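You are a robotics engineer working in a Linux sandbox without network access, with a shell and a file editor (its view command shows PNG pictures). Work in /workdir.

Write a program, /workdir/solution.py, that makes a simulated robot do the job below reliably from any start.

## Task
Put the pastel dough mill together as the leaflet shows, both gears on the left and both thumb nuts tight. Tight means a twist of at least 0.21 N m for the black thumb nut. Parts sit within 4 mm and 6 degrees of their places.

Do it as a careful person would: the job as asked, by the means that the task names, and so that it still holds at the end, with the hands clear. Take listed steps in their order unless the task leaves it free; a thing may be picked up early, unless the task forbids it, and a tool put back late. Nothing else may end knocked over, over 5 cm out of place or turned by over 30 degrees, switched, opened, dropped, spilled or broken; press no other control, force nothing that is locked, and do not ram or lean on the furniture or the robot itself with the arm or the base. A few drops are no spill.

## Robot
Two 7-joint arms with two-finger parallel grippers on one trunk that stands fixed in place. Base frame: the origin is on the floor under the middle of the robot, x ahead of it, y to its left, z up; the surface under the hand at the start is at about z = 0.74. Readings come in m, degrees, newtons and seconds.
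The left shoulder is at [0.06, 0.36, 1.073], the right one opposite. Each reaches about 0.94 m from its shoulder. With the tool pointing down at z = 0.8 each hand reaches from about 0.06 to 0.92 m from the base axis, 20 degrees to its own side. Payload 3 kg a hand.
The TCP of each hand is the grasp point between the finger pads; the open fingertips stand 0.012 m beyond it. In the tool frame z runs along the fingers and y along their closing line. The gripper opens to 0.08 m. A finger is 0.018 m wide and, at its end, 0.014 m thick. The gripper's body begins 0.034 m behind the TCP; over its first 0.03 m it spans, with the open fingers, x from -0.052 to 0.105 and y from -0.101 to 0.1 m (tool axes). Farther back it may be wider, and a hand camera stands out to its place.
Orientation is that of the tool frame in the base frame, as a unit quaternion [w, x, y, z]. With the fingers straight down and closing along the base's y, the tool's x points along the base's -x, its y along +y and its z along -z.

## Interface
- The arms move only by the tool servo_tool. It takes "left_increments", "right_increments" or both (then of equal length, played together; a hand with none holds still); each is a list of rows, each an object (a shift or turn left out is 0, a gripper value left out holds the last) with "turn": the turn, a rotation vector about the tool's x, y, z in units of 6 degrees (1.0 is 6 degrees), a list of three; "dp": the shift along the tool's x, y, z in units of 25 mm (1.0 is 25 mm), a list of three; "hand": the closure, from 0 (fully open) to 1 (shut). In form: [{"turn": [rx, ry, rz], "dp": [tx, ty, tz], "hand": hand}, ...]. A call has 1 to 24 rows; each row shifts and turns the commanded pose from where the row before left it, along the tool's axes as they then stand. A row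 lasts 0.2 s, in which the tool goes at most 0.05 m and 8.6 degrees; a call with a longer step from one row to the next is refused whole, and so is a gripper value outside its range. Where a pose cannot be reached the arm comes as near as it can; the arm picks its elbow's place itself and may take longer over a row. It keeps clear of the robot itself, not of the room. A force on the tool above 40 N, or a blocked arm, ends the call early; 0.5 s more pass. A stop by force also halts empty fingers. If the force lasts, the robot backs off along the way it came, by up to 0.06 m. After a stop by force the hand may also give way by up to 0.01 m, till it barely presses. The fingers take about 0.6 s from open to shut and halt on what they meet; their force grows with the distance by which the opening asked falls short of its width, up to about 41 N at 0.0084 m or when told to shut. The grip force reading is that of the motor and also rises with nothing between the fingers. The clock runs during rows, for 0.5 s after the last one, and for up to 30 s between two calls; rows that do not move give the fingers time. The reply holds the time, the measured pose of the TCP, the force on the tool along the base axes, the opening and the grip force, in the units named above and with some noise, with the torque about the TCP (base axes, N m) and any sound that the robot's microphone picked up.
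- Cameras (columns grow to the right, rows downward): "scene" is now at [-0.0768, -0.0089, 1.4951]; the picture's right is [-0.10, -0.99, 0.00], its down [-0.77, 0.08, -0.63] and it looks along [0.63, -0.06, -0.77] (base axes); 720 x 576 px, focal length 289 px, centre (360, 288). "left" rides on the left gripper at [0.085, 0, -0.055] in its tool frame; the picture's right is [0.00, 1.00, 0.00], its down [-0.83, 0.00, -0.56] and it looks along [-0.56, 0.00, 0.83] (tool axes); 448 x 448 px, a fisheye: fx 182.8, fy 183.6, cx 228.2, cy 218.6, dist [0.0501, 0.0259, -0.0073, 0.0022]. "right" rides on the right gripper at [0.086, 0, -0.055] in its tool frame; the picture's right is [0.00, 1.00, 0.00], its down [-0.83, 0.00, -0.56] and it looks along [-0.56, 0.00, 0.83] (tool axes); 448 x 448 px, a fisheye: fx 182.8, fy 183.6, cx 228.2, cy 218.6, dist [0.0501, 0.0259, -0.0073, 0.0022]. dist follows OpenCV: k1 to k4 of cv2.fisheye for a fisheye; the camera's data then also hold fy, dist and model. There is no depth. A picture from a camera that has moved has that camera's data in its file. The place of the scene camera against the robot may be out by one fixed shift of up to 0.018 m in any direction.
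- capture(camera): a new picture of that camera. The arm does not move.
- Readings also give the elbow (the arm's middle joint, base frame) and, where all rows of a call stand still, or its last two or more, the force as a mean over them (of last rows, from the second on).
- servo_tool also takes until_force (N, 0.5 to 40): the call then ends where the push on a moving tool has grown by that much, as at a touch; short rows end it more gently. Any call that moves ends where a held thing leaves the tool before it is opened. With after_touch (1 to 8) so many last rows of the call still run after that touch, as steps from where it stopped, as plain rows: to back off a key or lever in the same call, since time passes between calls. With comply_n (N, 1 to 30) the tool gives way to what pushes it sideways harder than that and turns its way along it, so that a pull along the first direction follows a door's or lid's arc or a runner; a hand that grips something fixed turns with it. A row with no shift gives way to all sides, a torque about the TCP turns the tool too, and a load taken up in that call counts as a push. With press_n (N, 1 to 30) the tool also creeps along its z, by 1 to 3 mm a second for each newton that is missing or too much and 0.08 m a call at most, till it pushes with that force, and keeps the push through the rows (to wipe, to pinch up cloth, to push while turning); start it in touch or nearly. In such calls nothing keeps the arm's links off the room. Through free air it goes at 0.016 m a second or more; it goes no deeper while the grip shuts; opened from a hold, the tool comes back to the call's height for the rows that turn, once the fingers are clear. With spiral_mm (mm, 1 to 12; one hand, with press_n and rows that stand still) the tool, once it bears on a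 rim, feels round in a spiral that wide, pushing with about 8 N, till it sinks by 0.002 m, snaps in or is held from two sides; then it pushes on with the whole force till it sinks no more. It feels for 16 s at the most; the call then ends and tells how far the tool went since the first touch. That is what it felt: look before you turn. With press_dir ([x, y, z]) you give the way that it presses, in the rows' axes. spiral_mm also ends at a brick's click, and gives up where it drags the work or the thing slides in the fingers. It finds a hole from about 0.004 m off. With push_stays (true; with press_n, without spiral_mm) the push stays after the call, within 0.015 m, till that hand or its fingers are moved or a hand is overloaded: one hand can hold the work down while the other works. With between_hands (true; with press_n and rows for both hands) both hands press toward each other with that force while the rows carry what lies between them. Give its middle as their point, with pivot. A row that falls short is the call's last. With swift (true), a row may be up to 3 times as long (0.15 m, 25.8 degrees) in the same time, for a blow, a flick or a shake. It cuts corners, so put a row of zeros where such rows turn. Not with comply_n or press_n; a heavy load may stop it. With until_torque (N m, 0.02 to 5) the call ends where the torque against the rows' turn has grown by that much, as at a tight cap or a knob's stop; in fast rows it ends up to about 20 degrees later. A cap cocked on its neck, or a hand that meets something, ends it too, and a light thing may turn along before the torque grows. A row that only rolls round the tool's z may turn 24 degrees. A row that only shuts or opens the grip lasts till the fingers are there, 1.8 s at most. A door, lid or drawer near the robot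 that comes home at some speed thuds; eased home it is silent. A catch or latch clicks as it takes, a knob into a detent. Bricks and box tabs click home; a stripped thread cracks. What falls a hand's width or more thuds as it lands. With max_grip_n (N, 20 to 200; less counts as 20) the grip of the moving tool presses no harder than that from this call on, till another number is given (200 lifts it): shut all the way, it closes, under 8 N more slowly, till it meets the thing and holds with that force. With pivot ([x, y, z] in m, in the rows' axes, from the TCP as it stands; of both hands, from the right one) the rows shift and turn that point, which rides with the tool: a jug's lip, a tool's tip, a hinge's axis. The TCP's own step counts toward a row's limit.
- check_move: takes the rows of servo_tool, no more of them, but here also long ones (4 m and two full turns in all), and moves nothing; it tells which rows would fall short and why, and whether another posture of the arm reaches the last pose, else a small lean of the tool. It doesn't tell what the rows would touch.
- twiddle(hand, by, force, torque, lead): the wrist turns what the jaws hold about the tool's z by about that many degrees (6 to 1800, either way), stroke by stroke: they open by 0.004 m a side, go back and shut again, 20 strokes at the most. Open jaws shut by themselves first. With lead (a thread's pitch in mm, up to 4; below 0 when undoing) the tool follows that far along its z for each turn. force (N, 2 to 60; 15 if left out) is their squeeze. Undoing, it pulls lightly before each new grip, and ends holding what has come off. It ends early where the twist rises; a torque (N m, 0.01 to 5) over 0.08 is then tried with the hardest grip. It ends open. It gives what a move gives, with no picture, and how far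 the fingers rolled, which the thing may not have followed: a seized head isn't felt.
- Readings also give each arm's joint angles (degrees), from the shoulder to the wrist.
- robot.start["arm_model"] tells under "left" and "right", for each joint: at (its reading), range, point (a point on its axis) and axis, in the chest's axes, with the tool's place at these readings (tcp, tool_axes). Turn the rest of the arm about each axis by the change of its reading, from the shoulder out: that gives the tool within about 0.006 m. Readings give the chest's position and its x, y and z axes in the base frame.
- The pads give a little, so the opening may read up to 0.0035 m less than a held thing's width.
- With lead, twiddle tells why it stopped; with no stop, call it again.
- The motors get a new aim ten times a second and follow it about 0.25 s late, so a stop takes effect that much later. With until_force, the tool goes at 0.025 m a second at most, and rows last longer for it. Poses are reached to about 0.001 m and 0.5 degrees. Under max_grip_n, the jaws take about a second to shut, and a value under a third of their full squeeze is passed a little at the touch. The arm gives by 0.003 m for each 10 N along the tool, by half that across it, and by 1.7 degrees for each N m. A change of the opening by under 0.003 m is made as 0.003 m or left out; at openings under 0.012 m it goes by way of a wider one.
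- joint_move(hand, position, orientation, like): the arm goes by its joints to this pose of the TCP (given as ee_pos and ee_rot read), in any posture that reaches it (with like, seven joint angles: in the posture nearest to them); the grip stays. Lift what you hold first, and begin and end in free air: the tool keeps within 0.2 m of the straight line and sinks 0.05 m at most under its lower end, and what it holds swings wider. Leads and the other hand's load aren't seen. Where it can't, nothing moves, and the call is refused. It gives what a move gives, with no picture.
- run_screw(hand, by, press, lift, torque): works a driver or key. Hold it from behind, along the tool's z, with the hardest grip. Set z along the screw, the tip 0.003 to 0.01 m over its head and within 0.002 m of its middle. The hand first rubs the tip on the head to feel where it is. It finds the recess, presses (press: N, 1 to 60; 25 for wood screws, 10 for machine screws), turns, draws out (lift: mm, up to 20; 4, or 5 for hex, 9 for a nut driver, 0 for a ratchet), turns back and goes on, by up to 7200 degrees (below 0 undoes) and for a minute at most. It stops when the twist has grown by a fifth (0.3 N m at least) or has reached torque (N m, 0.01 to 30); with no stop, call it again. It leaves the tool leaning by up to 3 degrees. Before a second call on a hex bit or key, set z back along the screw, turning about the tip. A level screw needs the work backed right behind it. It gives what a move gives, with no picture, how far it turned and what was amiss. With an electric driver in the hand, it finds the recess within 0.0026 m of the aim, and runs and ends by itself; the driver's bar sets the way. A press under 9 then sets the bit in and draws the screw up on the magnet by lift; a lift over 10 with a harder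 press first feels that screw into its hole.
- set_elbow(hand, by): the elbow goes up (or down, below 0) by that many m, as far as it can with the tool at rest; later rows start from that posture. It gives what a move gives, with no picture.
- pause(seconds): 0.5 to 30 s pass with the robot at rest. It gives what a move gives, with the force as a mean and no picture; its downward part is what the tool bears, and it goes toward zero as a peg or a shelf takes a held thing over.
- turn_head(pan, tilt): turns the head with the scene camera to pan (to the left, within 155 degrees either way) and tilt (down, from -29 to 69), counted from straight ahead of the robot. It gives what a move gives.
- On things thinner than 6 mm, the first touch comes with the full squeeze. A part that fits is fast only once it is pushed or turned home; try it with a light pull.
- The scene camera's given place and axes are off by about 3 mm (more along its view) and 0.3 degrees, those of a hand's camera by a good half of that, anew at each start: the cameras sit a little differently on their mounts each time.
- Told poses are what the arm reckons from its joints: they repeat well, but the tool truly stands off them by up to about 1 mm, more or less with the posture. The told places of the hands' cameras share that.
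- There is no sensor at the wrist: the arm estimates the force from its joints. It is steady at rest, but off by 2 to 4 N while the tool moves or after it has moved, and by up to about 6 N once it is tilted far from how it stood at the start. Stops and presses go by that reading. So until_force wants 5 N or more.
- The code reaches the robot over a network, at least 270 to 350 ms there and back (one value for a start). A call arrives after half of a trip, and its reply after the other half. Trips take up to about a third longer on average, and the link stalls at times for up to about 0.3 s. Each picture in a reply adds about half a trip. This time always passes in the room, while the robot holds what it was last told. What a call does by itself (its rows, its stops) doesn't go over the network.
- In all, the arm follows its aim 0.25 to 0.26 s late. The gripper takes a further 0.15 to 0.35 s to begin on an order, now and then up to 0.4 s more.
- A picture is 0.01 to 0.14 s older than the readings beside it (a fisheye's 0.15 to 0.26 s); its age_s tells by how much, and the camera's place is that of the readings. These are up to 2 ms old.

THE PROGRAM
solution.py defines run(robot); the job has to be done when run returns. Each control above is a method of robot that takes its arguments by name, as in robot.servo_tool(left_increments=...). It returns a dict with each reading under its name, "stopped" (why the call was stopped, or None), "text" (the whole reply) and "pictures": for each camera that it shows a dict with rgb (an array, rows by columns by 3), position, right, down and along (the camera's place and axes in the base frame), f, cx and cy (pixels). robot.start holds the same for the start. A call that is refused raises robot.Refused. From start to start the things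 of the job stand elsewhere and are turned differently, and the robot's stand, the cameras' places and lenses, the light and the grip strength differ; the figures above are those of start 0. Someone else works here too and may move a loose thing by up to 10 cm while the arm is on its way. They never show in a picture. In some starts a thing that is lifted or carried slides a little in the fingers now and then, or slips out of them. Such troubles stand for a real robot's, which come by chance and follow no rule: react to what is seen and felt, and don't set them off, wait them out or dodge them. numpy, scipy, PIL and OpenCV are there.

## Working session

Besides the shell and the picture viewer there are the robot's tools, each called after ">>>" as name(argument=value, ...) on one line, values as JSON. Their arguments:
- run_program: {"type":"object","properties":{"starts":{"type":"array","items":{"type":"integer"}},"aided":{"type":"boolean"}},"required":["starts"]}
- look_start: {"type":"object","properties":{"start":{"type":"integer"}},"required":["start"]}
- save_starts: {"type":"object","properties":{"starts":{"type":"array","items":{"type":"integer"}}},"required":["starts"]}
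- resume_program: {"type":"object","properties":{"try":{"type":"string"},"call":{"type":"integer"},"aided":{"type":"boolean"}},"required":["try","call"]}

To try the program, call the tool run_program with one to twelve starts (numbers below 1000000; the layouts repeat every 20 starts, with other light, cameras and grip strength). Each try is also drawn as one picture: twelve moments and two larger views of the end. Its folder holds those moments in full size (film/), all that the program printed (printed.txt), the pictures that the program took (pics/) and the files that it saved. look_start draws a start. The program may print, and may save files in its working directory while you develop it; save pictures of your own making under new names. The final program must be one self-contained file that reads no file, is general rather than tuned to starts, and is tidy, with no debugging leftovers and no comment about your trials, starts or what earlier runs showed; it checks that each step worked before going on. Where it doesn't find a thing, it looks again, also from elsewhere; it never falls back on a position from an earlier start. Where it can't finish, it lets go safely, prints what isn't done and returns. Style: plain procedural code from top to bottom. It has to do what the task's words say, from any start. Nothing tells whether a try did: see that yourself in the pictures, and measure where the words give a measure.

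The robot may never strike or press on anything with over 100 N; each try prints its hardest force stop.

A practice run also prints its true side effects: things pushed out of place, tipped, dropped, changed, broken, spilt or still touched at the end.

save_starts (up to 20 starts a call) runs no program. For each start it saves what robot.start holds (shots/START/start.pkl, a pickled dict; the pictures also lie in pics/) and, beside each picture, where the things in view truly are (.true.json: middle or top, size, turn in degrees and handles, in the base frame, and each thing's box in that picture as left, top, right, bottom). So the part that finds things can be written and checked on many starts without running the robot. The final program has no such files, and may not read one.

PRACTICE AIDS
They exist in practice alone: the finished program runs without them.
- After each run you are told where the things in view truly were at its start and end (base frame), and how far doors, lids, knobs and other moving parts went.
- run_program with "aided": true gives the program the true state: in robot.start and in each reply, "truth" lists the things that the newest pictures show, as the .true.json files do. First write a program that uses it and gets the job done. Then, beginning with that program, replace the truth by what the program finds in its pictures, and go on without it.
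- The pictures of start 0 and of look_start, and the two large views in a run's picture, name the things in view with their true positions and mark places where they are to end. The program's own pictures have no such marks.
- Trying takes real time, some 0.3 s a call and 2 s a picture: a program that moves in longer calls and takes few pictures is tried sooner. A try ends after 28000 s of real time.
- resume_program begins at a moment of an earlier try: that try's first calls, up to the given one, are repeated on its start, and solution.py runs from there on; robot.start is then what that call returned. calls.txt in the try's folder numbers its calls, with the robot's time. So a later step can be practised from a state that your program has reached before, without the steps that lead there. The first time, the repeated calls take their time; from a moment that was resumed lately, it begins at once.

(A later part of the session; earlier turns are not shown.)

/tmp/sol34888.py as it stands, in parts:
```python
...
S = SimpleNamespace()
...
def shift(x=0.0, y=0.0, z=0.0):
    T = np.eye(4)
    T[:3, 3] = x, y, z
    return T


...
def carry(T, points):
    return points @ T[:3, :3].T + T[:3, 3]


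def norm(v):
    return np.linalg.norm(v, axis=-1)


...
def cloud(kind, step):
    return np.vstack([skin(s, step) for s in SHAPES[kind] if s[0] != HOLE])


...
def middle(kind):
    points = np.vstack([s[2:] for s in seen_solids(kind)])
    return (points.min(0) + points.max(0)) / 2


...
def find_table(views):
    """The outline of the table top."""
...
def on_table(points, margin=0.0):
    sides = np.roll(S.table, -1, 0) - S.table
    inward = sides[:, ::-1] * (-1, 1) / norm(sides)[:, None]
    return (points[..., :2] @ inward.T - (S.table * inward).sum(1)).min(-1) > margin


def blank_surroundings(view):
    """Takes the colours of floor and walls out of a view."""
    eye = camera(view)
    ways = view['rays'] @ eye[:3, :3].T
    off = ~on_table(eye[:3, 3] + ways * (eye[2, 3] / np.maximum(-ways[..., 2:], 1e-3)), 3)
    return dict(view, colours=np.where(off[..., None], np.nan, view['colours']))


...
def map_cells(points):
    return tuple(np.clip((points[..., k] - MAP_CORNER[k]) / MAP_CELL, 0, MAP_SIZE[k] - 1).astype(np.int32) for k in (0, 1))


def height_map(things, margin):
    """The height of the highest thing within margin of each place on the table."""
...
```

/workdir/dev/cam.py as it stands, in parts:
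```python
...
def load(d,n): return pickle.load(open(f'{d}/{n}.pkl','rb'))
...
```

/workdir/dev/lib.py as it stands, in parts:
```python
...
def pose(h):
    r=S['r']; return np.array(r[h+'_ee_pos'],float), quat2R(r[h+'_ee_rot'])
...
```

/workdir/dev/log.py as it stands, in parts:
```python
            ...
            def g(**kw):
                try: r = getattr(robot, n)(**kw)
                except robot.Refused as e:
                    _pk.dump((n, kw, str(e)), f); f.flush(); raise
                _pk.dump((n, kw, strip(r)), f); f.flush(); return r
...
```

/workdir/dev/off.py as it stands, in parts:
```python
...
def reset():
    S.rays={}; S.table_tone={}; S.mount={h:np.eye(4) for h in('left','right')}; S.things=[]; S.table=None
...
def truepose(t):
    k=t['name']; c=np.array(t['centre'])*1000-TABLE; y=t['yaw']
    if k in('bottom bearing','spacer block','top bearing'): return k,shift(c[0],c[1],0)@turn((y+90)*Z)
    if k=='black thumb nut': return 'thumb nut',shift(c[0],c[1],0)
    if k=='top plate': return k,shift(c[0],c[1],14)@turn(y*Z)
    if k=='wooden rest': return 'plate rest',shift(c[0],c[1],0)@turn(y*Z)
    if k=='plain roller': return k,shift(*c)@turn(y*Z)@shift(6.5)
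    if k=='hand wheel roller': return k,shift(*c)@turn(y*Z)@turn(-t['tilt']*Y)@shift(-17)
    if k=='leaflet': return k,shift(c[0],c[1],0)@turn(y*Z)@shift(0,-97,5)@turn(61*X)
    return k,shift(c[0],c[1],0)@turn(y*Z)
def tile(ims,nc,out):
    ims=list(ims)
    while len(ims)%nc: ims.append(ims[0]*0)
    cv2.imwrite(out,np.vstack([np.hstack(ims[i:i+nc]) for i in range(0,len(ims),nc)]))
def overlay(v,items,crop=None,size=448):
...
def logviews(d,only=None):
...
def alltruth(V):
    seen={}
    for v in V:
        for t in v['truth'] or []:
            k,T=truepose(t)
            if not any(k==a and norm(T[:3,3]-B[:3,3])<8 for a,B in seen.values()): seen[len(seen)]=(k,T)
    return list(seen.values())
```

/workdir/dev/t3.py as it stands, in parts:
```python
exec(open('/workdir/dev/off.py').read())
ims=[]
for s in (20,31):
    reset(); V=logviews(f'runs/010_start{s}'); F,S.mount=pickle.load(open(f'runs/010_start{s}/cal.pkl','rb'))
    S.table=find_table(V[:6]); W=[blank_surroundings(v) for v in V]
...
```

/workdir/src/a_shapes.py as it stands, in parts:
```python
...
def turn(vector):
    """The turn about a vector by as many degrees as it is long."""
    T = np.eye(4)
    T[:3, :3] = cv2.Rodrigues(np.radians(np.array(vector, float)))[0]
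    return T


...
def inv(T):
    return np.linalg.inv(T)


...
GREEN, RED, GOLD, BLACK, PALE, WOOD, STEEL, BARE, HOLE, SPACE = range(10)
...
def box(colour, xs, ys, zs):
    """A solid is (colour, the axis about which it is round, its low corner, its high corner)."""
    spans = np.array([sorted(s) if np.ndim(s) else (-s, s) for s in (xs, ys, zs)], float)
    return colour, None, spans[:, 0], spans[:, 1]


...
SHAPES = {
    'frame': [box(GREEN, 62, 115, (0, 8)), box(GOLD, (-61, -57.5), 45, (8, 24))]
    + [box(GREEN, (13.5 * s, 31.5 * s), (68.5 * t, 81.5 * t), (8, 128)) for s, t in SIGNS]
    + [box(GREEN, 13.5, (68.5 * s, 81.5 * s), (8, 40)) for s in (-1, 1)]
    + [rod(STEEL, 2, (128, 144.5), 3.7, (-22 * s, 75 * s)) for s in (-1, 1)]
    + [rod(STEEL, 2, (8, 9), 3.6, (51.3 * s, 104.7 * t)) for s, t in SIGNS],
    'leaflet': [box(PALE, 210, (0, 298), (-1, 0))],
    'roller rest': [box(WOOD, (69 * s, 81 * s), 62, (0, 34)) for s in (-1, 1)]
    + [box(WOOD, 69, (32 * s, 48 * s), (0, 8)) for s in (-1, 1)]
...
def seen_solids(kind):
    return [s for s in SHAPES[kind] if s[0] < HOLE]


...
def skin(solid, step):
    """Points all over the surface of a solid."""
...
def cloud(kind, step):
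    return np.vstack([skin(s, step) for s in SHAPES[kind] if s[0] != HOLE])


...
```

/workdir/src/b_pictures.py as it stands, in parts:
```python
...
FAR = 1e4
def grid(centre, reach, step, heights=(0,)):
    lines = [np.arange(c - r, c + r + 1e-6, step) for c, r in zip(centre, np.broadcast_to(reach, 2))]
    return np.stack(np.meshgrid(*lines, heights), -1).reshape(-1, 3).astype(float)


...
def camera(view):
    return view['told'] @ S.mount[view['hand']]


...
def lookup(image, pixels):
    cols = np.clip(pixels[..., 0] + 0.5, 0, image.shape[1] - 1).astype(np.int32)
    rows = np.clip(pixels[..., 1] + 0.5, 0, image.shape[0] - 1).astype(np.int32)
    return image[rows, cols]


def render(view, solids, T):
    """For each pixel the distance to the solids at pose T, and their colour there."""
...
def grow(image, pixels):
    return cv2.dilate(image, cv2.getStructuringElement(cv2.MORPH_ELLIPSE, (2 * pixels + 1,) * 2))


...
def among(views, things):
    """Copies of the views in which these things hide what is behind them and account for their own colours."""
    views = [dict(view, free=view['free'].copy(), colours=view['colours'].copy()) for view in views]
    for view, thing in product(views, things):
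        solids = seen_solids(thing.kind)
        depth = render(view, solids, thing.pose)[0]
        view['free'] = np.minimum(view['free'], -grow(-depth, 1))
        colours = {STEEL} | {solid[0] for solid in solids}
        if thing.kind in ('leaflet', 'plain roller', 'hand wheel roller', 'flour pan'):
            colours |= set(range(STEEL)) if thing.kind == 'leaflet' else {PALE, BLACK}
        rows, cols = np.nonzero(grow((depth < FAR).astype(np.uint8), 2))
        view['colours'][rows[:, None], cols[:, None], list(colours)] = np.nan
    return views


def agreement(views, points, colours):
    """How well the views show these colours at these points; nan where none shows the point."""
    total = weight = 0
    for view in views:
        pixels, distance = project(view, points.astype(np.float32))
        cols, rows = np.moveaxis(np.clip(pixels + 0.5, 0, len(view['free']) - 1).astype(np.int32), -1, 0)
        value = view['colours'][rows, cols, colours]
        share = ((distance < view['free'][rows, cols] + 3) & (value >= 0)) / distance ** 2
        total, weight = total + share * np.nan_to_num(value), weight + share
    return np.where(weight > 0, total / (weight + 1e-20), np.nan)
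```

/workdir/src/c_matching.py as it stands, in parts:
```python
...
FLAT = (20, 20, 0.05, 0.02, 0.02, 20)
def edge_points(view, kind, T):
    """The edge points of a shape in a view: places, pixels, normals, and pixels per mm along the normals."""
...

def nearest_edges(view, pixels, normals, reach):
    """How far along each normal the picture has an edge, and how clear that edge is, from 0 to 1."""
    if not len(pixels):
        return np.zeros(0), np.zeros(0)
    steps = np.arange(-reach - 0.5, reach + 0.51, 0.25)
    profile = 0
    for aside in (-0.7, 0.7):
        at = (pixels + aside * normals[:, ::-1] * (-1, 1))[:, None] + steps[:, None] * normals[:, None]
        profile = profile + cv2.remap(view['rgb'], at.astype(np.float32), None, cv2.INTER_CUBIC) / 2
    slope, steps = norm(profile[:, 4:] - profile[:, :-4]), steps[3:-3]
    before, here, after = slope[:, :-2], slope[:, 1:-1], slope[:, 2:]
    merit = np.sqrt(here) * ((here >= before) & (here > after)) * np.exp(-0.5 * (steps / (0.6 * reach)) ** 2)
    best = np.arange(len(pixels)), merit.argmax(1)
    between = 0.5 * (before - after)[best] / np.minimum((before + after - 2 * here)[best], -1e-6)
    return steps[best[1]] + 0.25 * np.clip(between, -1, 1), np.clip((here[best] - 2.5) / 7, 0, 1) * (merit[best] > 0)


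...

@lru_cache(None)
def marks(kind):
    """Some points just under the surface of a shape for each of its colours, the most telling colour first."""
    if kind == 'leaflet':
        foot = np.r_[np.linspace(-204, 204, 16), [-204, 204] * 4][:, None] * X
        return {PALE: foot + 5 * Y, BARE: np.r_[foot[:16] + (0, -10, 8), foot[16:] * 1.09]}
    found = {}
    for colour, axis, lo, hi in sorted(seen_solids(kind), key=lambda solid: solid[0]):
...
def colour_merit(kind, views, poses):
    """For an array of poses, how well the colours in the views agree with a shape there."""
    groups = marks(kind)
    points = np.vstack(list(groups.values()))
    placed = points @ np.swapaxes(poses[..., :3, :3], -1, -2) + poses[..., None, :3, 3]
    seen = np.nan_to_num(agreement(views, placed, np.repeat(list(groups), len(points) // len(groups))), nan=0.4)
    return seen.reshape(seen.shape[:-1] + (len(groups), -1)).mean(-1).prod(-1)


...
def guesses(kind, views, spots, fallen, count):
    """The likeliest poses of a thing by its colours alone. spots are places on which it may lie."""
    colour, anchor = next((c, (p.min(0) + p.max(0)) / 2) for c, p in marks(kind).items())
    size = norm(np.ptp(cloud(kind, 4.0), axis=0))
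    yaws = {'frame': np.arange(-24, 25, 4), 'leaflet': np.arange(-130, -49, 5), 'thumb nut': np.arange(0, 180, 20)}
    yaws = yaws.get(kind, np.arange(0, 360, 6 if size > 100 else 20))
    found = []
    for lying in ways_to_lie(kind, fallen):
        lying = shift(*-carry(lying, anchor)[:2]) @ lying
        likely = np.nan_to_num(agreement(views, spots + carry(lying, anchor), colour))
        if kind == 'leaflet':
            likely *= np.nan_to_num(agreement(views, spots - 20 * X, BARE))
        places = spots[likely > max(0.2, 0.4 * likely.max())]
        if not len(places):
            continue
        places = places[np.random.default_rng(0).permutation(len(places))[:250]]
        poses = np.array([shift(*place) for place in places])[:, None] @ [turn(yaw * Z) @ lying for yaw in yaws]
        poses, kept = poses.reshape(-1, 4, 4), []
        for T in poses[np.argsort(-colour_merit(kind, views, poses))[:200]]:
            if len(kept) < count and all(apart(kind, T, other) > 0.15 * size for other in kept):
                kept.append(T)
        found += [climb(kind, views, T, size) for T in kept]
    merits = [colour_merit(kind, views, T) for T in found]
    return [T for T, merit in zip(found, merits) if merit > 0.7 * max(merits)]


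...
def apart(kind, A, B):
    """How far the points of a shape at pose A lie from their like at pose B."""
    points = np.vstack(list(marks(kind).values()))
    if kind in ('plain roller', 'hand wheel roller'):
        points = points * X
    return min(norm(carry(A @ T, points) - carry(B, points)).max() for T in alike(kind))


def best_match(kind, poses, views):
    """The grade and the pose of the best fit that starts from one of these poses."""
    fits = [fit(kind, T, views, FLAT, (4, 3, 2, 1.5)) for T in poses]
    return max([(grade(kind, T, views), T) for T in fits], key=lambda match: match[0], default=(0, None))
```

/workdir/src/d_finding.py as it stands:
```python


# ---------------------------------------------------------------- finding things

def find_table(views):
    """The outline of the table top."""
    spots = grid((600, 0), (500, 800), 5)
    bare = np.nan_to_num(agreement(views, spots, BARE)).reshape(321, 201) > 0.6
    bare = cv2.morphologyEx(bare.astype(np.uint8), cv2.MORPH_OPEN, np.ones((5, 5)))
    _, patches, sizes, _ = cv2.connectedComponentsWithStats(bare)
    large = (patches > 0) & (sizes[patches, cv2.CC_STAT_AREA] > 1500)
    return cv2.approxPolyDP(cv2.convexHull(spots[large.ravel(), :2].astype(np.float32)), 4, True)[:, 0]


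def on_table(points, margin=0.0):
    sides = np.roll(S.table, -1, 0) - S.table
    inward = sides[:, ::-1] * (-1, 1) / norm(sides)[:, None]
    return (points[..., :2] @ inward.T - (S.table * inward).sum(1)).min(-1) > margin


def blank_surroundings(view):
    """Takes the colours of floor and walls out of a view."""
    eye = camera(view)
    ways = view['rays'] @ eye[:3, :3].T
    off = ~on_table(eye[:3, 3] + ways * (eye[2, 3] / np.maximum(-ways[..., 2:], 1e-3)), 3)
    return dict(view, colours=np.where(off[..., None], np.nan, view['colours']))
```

```bash
cd /workdir && cat > dev/t5.py <<'E'
exec(open('/workdir/dev/off.py').read())
ims=[]
for s in map(int,sys.argv[2:]):
    t0=time.time()
    reset(); V=logviews(f'runs/010_start{s}'); F,S.mount=pickle.load(open(f'runs/010_start{s}/cal.pkl','rb'))
    truth=alltruth(V); S.table=find_table(V[:6]); g=grid((600,0),(500,800),4); g=g[on_table(g,20)]
    out=[]
    def rep(k,sc,T,W,extra=False):
        if T is None: out.append(f'{k[:8]}:none'); return
        e=min([apart(k,T,B) for a,B in truth if a==k],default=-1)
        out.append(f'{k[:8]}:{sc:.2f}'+(f' E{e:.0f}' if e>3.5 or e<0 else ''))
        if (e>6 and not extra) or (extra and sc>0.45):
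            c=carry(T,middle(k)); best=sorted(W,key=lambda v:-len(edge_points(v,k,T)[0]))[0]
            im=overlay(best,[(k,T)],crop=(c,norm(np.ptp(cloud(k,4.0),axis=0))*0.55+25),size=330); cv2.putText(im,f'{s} {k[:9]} {sc:.2f} {c.round()}',(2,14),0,0.42,(0,255,255),1); ims.append(im)
    W=among(V,[SimpleNamespace(kind='frame',pose=F)])
    sc,T=best_match('leaflet',guesses('leaflet',W,g[(g[:,0]>F[0,3])],False,2),W); rep('leaflet',sc,T,W)
    L=SimpleNamespace(kind='leaflet',pose=T)
    W=among([blank_surroundings(v) for v in W],[L]); g=g[height_map([L],8)[map_cells(g)]==0]
    for k,n in [('top plate',1),('hand wheel roller',1),('plain roller',1),('roller rest',1),('flour pan',1),('thumb nut',2),('top bearing',2),('bottom bearing',2),('spacer block',2)]:
        for i in range(n+(n>1)):
            sc,T=best_match(k,guesses(k,W,g,False,3),W); rep(k,sc,T,W,i>=n)
            if i<n and T is not None:
                W=among(W,[SimpleNamespace(kind=k,pose=T)])
                if k=='top plate': W=among(W,[SimpleNamespace(kind='plate rest',pose=shift(z=-14)@T)])
            elif i>=n: out[-1]='['+out[-1][9:]+']'
    print(s,' '.join(out),'%.0fs'%(time.time()-t0),flush=True)
if ims: tile(ims[:15],5,sys.argv[1])
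E
python3 dev/t5.py viz/a.png 20 24 27 28
```

```text
20 leaflet:0.62 top plat:0.86 hand whe:0.65 plain ro:0.56 E10 roller r:0.80 flour pa:0.66 E4 thumb nu:0.81 thumb nu:0.78 [0.45 E556] top bear:0.76 top bear:0.73 [0.28 E464] bottom b:0.77 bottom b:0.75 [0.45 E535] spacer b:0.47 E423 spacer b:0.51 E15 [0.59 E4] 10s
24 leaflet:0.62 top plat:0.87 hand whe:0.67 plain ro:0.60 E6 roller r:0.84 flour pa:0.48 E411 thumb nu:0.83 thumb nu:0.82 [0.50 E380] top bear:0.80 top bear:0.81 [0.35 E329] bottom b:0.80 bottom b:0.77 [0.41 E434] spacer b:0.51 E156 spacer b:0.52 E190 [0.51 E126] 10s
27 leaflet:0.57 top plat:0.86 hand whe:0.60 E4 plain ro:0.56 E13 roller r:0.59 E16 flour pa:0.70 thumb nu:0.80 thumb nu:0.80 [0.48 E467] top bear:0.78 top bear:0.76 [0.38 E111] bottom b:0.79 bottom b:0.78 [0.36 E550] spacer b:0.75 spacer b:0.50 E243 [0.63] 10s
28 leaflet:0.58 E5 top plat:0.83 hand whe:0.62 plain ro:0.41 E464 roller r:0.43 E24 flour pa:0.57 E21 thumb nu:0.76 thumb nu:0.41 E536 [0.75] top bear:0.73 top bear:0.73 [0.38 E291] bottom b:0.73 bottom b:0.71 [0.33 E245] spacer b:0.53 E436 spacer b:0.51 E395 [0.50 E468] 10s
```

View /workdir/viz/a.png

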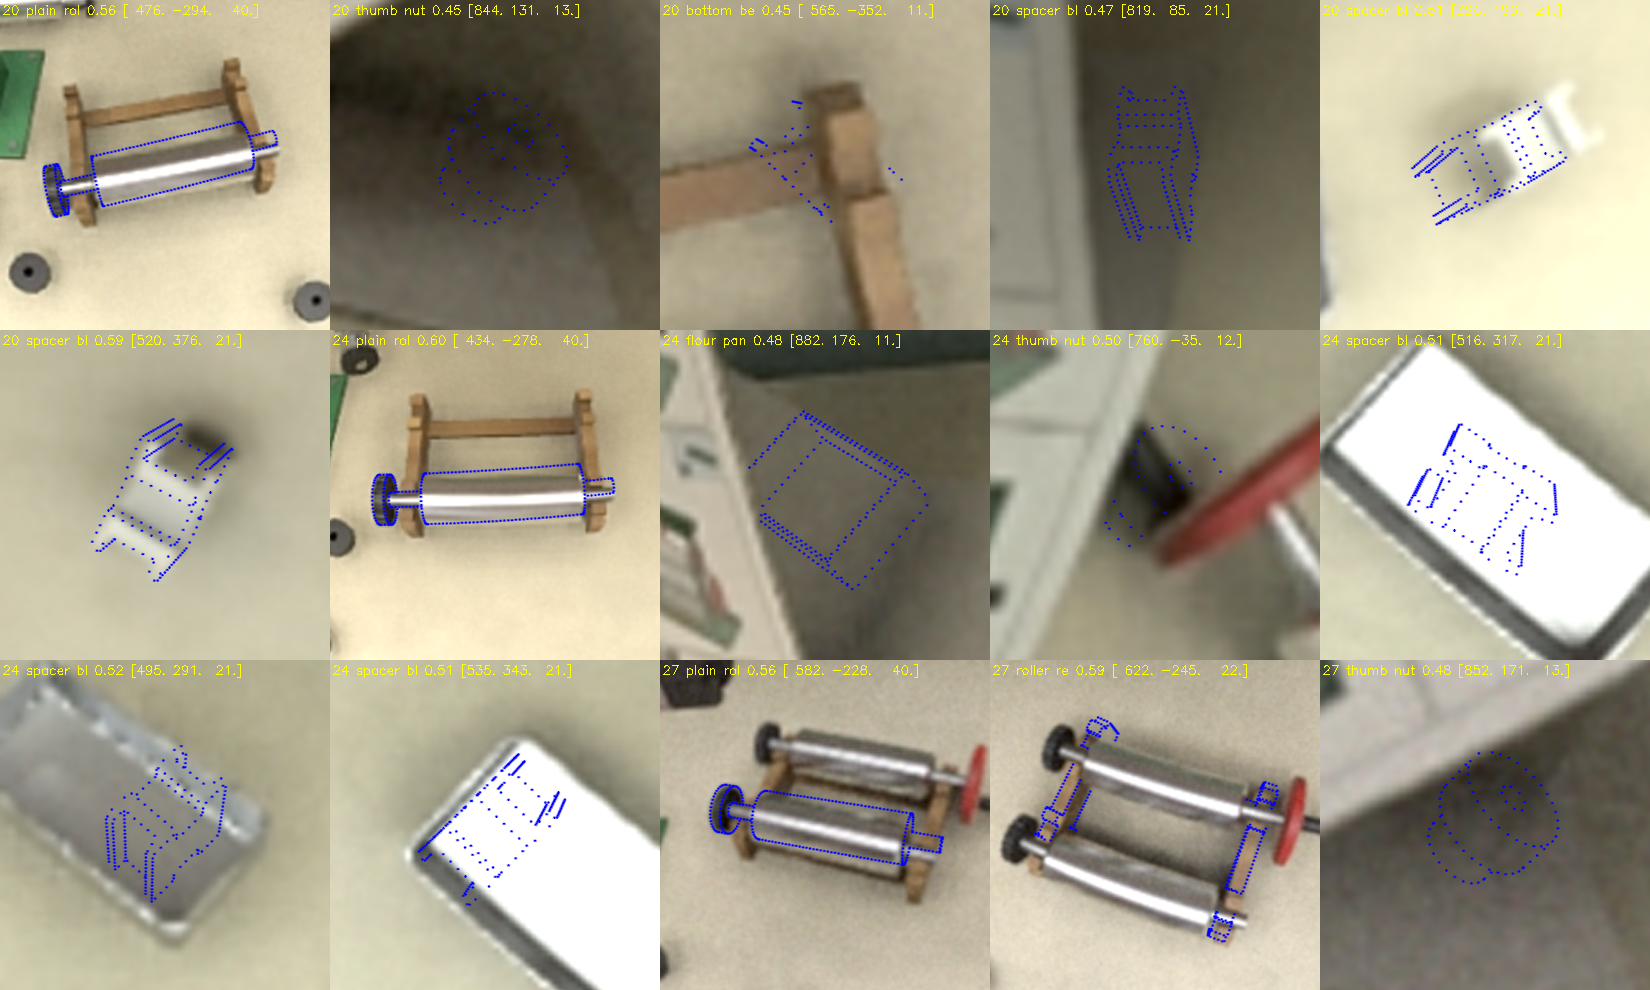

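```bash
cd /workdir && python3 - <<'E'
s=open('src/a_shapes.py').read()
s=s.replace("""    'leaflet': [box(PALE, 210, (0, 298), (-1, 0))],""","""    'leaflet': [box(PALE, 210, (0, 298), (-1, 0))]
    + [box(SPACE, 212, (13 * k, 298 - 29 * k), (-25 * k - 25, -25 * k - 1)) for k in range(7)],""")
s=s.replace('''    return np.vstack([skin(s, step) for s in SHAPES[kind] if s[0] != HOLE])''','''    return np.vstack([skin(s, step * (3 if kind == 'leaflet' else 1)) for s in SHAPES[kind] if s[0] != HOLE])''')
open('src/a_shapes.py','w').write(s)

s=open('src/b_pictures.py').read()
s=s.replace('''        rows, cols = np.nonzero(grow((depth < FAR).astype(np.uint8), 2))''','''        depth = np.minimum(depth, render(view, [s for s in SHAPES[thing.kind] if s[0] == SPACE], thing.pose)[0])
        rows, cols = np.nonzero(grow((depth < FAR).astype(np.uint8), 2))''')
s=s.replace('''    """How well the views show these colours at these points; nan where none shows the point."""''','''    """How well the views show these colours at these points; where they hardly show a point, a third."""''')
s=s.replace('''    return np.where(weight > 0, total / (weight + 1e-20), np.nan)''','''    return (total + 1e-6 / 3) / (weight + 1e-6)''')
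open('src/b_pictures.py','w').write(s)

s=open('src/d_finding.py').read()
s=s.replace("np.nan_to_num(agreement(views, spots, BARE)).reshape(321, 201) > 0.6","agreement(views, spots, BARE).reshape(321, 201) > 0.65")
open('src/d_finding.py','w').write(s)

s=open('src/c_matching.py').read()
a=s.index("def nearest_edges"); b=s.index("@lru_cache(None)\ndef marks")
s=s[:a]+'''def edge_profiles(view, pixels, normals, reach):
    """Steps along the normals, and at each step how steep an edge of the picture lies there and just where."""
    steps = np.arange(-reach - 0.75, reach + 0.76, 0.25)
    profile = np.zeros((len(pixels), len(steps), 3), np.float32)
    for aside in (-0.7, 0.7) if len(pixels) else ():
        at = (pixels + aside * normals[:, ::-1] * (-1, 1))[:, None] + steps[:, None] * normals[:, None]
        profile += cv2.remap(view['rgb'], at.astype(np.float32), None, cv2.INTER_CUBIC) / 2
    slope = norm(profile[:, 4:] - profile[:, :-4])
    before, here, after = slope[:, :-2], slope[:, 1:-1], slope[:, 2:]
    between = np.clip(0.5 * (before - after) / np.minimum(before + after - 2 * here, -1e-6), -1, 1)
    return here * ((here >= before) & (here > after)), steps[3:-3] + 0.25 * between


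def clarity(slope):
    return np.clip((slope - 2.5) / 7, 0, 1)


def nearest_edges(view, pixels, normals, reach):
    """How far along each normal the picture has an edge, and how clear that edge is, from 0 to 1."""
    slopes, offsets = edge_profiles(view, pixels, normals, reach)
    best = np.arange(len(pixels)), (np.sqrt(slopes) * np.exp(-0.5 * (offsets / (0.6 * reach)) ** 2)).argmax(1)
    return offsets[best], clarity(slopes[best])


def pixel_rates(points, slopes, about):
    """How far edge points move in the picture for each mm along and each degree about the axes of a pose."""
    return np.c_[slopes @ about[:3, :3], np.radians(np.cross(points - about[:3, 3], slopes) @ about[:3, :3])]


def nudged(T, step, about):
    return about @ shift(*step[:3]) @ turn(step[3:6]) @ inv(about) @ T


def sweep(kind, T, views, spans, about=None):
    """Tries all small moves within spans, along and about the axes of about, and takes the one that meets most edges."""
    about = shift(*carry(T, middle(kind))) if about is None else about
    moves = np.array(list(product(*[np.linspace(-span, span, 15) if span else [0] for span in spans])), np.float32)
    merit = -norm(moves / (np.array(spans) + 1e-9))
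    for view in views:
        points, pixels, normals, slopes = (a[::1 + len(a) // 300] for a in edge_points(view, kind, T))
        if len(points) > 10:
            offsets = moves @ pixel_rates(points, slopes, about).T.astype(np.float32)
            reach = min(np.ceil(np.abs(offsets).max()) + 2, 30)
            edges = np.sqrt(np.clip(edge_profiles(view, pixels, normals, reach)[0] - 2.5, 0, 25) / 25)
            edges = cv2.filter2D(edges, -1, np.exp(-np.linspace(-2, 2, 17) ** 2 * 150 / (50 + reach ** 2))[None])
            columns = np.clip((offsets + reach) * 4 + 0.5, 0, edges.shape[1] - 1).astype(np.int32)
            merit = merit + np.minimum(edges, 1)[np.arange(len(points)), columns].sum(1)
    return nudged(T, moves[merit.argmax()].astype(float), about)


def fit(kind, T, views, spread, reaches=(3, 2, 1.5, 1.5), about=None, mounts=False):
    """Moves a shape till its edges lie on those in the views. spread tells how far it may shift along and turn
    about the axes of the pose about. With mounts, the cameras' seats on the hands are corrected too."""
    about = shift(*carry(T, middle(kind))) if about is None else about
    firmness = 1 / np.r_[spread, [2, 2, 2, 0.3, 0.3, 0.3] * 2] ** 2
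    moved = np.zeros(18)
    for reach in reaches:
        matrix, pull = np.diag(firmness), -firmness * moved
        for view in views:
            points, pixels, normals, slopes = edge_points(view, kind, T)
            offset, clear = nearest_edges(view, pixels, normals, reach)
            seat = -pixel_rates(points, slopes, camera(view)) * mounts
            rates = np.c_[pixel_rates(points, slopes, about), seat * (view['hand'] == 'left'), seat * (view['hand'] == 'right')]
            weighted = rates.T * clear / (1 + (offset / (0.3 * reach)) ** 2)
            matrix, pull = matrix + weighted @ rates, pull + weighted @ offset
        step = np.linalg.solve(matrix, pull)
        moved += step
        T = nudged(T, step, about)
        for hand, k in (('left', 6), ('right', 12)) if mounts else ():
            S.mount[hand] = S.mount[hand] @ shift(*step[k:k + 3]) @ turn(step[k + 3:k + 6])
    return T


def grades(kind, T, views):
    """How well a shape at T matches the views, each from 0 to 1: its colours, its edges, the edges seen on it."""
    sums = np.zeros((4, 2))
    for view in views:
        depth, colours = render(view, seen_solids(kind), T)
        x, y, w, h = cv2.boundingRect((depth < view['free']).astype(np.uint8))
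        if w < 2 or h < 2:
            continue
        corner = np.maximum((x - 5, y - 5), 0)
        window = np.s_[corner[1]:y + h + 5, corner[0]:x + w + 5]
        depth, colours, free, maps = depth[window], colours[window], view['free'][window], view['colours'][window]
        for colour in np.unique(colours[depth < free]):
            mask = ((depth < free) & (colours == colour)).astype(np.uint8)
            rim = (grow(mask, 4) > grow(mask, 1)) & (depth == FAR) & (free > grow(depth * mask, 4))
            for k, values in enumerate((maps[..., colour][mask > 0], maps[..., colour][rim])):
                sums[k] += np.array([np.nansum(values), np.sum(values >= 0)]) * (0.1 if colour == STEEL else 1)
        _, pixels, normals, _ = edge_points(view, kind, T)
        offset, clear = nearest_edges(view, pixels, normals, 1.5)
        sums[2] += np.sum(clear * np.exp(-(offset / 0.8) ** 2)), len(pixels)
        drawn = np.zeros(depth.shape, np.uint8)
        drawn[tuple(lookup(np.dstack(np.indices(depth.shape)), pixels - corner).T)] = 1
        slope = np.hypot(*[norm(cv2.Sobel(view['rgb'][window], -1, i, 1 - i)) / 8 for i in (0, 1)])
        slope = np.clip(slope - 2.5, 0, 12) * grow((depth < free).astype(np.uint8), 1)
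        sums[3] += np.sum(slope * cv2.dilate(drawn, np.ones((3, 3)))), np.sum(slope)
    on, around, edges, explained = sums[:, 0] / (sums[:, 1] + (20, 5, 10, 200))
    return np.array([on - around, edges, explained])


def grade(kind, T, views):
    return grades(kind, T, views) @ (0.4, 0.45, 0.15)


'''+s[b:]
s=s.replace('''    seen = np.nan_to_num(agreement(views, placed, np.repeat(list(groups), len(points) // len(groups))), nan=0.4)''','''    seen = agreement(views, placed, np.repeat(list(groups), len(points) // len(groups)))''')
s=s.replace("likely = np.nan_to_num(agreement(views, spots + carry(lying, anchor), colour))","likely = agreement(views, spots + carry(lying, anchor), colour)")
s=s.replace("likely *= np.nan_to_num(agreement(views, spots - 20 * X, BARE))","likely *= agreement(views, spots - 20 * X, BARE) > 0.5")
s=s.replace("places = spots[likely > max(0.2, 0.4 * likely.max())]","places = spots[likely > max(0.35, 0.5 * likely.max())]")
s=s.replace("size = norm(np.ptp(cloud(kind, 4.0), axis=0))","size = extent(kind)")
a=s.index("def best_match")
s=s[:a]+'''def settle(kind, T, views):
    """Fits a shape that lies on something level, from up to some mm off."""
    T = sweep(kind, T, views, (9, 9, 0, 0, 0, min(20, 1200 / extent(kind))))
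    return fit(kind, T, views, FLAT)


def best_match(kind, poses, views):
    """The grade and the pose of the best fit that starts from one of these poses."""
    fits = [settle(kind, T, views) for T in poses]
    return max([(grade(kind, T, views), T) for T in fits], key=lambda match: match[0], default=(0, None))
'''
open('src/c_matching.py','w').write(s)
s=open('src/a_shapes.py').read()
s=s.replace('''@lru_cache(None)
def creases''','''@lru_cache(None)
def extent(kind):
    return norm(np.ptp(np.vstack([s[2:] for s in seen_solids(kind)]), axis=0))


@lru_cache(None)
def creases''')
open('src/a_shapes.py','w').write(s)
E
(python3 dev/t5.py viz/a.png 20 21 22 23 24 25 > /tmp/o1 2>&1 & sleep 1; python3 dev/t5.py viz/b.png 26 27 28 29 30 31 > /tmp/o2 2>&1; wait); cat /tmp/o1 /tmp/o2 | sed 's/ E[0-9][0-9][0-9]*\]/]/g'
```

```text
20 leaflet:0.60 top plat:0.86 hand whe:0.65 plain ro:0.62 roller r:0.79 flour pa:0.65 thumb nu:0.80 thumb nu:0.77 [0.25] top bear:0.74 top bear:0.71 [0.31] bottom b:0.76 bottom b:0.74 [0.40] spacer b:0.46 E9 spacer b:0.59 [0.44] 12s
21 leaflet:0.66 top plat:0.84 hand whe:0.66 plain ro:0.62 roller r:0.80 flour pa:0.68 thumb nu:0.79 thumb nu:0.79 [0.30] top bear:0.77 top bear:0.72 [none] bottom b:0.78 bottom b:0.74 [0.24] spacer b:0.80 spacer b:0.68 [0.22] 11s
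22 leaflet:0.62 top plat:0.84 hand whe:0.60 E9 plain ro:0.62 roller r:0.77 flour pa:0.68 thumb nu:0.79 thumb nu:0.76 [0.38] top bear:0.79 top bear:0.77 [0.30] bottom b:0.78 bottom b:0.69 [0.39] spacer b:0.74 spacer b:0.61 [0.23] 11s
23 leaflet:0.61 E5 top plat:0.87 hand whe:0.59 E5 plain ro:0.64 roller r:0.79 flour pa:0.70 thumb nu:0.81 thumb nu:0.80 E4 [0.20] top bear:0.75 top bear:0.74 [none] bottom b:0.77 bottom b:0.74 [0.30] spacer b:0.74 spacer b:0.66 [0.26] 10s
24 leaflet:0.59 top plat:0.86 hand whe:0.68 plain ro:0.66 roller r:0.83 flour pa:0.67 thumb nu:0.81 thumb nu:0.81 [0.30] top bear:0.79 top bear:0.80 [none] bottom b:0.79 bottom b:0.76 [0.30] spacer b:0.68 spacer b:0.59 [0.24] 11s
25 leaflet:0.60 top plat:0.87 hand whe:0.68 plain ro:0.63 roller r:0.81 flour pa:0.68 thumb nu:0.82 thumb nu:0.82 [0.37] top bear:0.79 top bear:0.76 [0.40] bottom b:0.77 bottom b:0.76 [0.32] spacer b:0.63 spacer b:0.58 [0.26] 11s
26 leaflet:0.63 top plat:0.87 hand whe:0.68 plain ro:0.65 roller r:0.75 flour pa:0.67 thumb nu:0.83 thumb nu:0.80 [0.48] top bear:0.75 top bear:0.75 [0.20] bottom b:0.79 bottom b:0.75 [0.42] spacer b:0.68 spacer b:0.62 [0.20] 12s
27 leaflet:0.57 top plat:0.85 hand whe:0.64 plain ro:0.63 roller r:0.74 flour pa:0.69 thumb nu:0.79 thumb nu:0.78 [0.40] top bear:0.77 top bear:0.75 [0.26] bottom b:0.78 bottom b:0.77 [0.24] spacer b:0.74 spacer b:0.64 [0.21] 11s
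28 leaflet:0.57 E5 top plat:0.82 hand whe:0.61 plain ro:0.54 roller r:0.72 flour pa:0.66 E5 thumb nu:0.74 thumb nu:0.74 [0.23] top bear:0.72 top bear:0.71 [none] bottom b:0.71 bottom b:0.69 [0.32] spacer b:0.63 spacer b:0.57 [0.30] 11s
29 leaflet:0.65 top plat:0.88 hand whe:0.69 plain ro:0.67 roller r:0.84 flour pa:0.66 thumb nu:0.83 thumb nu:0.81 [0.39] top bear:0.81 top bear:0.79 [none] bottom b:0.81 bottom b:0.81 [0.48] spacer b:0.72 spacer b:0.60 [0.27] 10s
30 leaflet:0.57 top plat:0.84 hand whe:0.64 plain ro:0.59 roller r:0.74 flour pa:0.61 thumb nu:0.76 thumb nu:0.71 [0.28] top bear:0.72 top bear:0.69 [none] bottom b:0.71 bottom b:0.70 [0.34] spacer b:0.72 spacer b:0.57 [0.27] 10s
31 leaflet:0.64 top plat:0.85 hand whe:0.70 plain ro:0.64 roller r:0.78 flour pa:0.68 thumb nu:0.78 thumb nu:0.75 [0.34] top bear:0.73 top bear:0.72 [none] bottom b:0.76 bottom b:0.76 [0.30] spacer b:0.78 spacer b:0.61 [0.25] 11s
```

```bash
cd /workdir && ls -la . src dev && cat build.sh
```

```text
.:
total 84
drwxr-xr-x 10 agent agent  4096 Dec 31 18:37 .
drwxr-xr-x 22 root  root   4096 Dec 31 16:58 ..
drwxr-xr-x  2 agent agent  4096 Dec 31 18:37 __pycache__
-rwxr-xr-x  1 agent agent   157 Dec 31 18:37 build.sh
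drwxr-xr-x  2 agent agent  4096 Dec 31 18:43 dev
drwxr-xr-x  2 agent agent  4096 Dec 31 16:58 pics
drwxr-xr-x 23 agent agent  4096 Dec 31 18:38 runs
drwxr-xr-x 22 agent agent  4096 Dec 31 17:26 shots
-rw-r--r--  1 agent agent 35395 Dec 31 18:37 solution.py
drwxr-xr-x  2 agent agent  4096 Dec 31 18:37 src
drwxr-xr-x  3 agent agent  4096 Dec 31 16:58 start0
drwxr-xr-x  2 agent agent  4096 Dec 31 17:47 viz

dev:
total 96
drwxr-xr-x  2 agent agent 4096 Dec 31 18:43 .
drwxr-xr-x 10 agent agent 4096 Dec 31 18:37 ..
-rw-r--r--  1 agent agent 2568 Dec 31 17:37 cam.py
-rw-r--r--  1 agent agent 6485 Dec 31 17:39 fit.py
-rw-r--r--  1 agent agent  838 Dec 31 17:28 layouts.py
-rw-r--r--  1 agent agent 2331 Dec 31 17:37 lib.py
-rw-r--r--  1 agent agent  871 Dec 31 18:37 log.py
-rw-r--r--  1 agent agent 3770 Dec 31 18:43 off.py
-rw-r--r--  1 agent agent  664 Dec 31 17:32 show.py
-rw-r--r--  1 agent agent  892 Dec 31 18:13 t.py
-rw-r--r--  1 agent agent 1915 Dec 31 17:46 t1.py
-rw-r--r--  1 agent agent 3309 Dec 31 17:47 t2.py
-rw-r--r--  1 agent agent  794 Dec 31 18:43 t3.py
-rw-r--r--  1 agent agent  730 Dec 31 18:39 t4.py
-rw-r--r--  1 agent agent 1841 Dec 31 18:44 t5.py
-rw-r--r--  1 agent agent  452 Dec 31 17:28 x1.py
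-rw-r--r--  1 agent agent 1761 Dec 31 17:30 x2.py
-rw-r--r--  1 agent agent  968 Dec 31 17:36 x3.py
-rw-r--r--  1 agent agent 2820 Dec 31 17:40 x4.py
-rw-r--r--  1 agent agent  958 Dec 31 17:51 x5.py
-rw-r--r--  1 agent agent 3813 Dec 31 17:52 x6.py
-rw-r--r--  1 agent agent 1763 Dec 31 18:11 x7.py
-rw-r--r--  1 agent agent 1029 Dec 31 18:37 y1.py

src:
total 56
drwxr-xr-x  2 agent agent  4096 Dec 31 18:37 .
drwxr-xr-x 10 agent agent  4096 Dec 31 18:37 ..
-rw-r--r--  1 agent agent  9081 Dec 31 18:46 a_shapes.py
-rw-r--r--  1 agent agent  6808 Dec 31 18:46 b_pictures.py
-rw-r--r--  1 agent agent 12801 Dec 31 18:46 c_matching.py
-rw-r--r--  1 agent agent  1137 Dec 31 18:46 d_finding.py
-rw-r--r--  1 agent agent  7130 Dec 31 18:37 e_moving.py
#!/bin/bash
# build.sh [extra files...]  -> solution.py
cd /workdir; cat src/*.py "$@" > solution.py; python3 -m py_compile solution.py && wc -l solution.py
```

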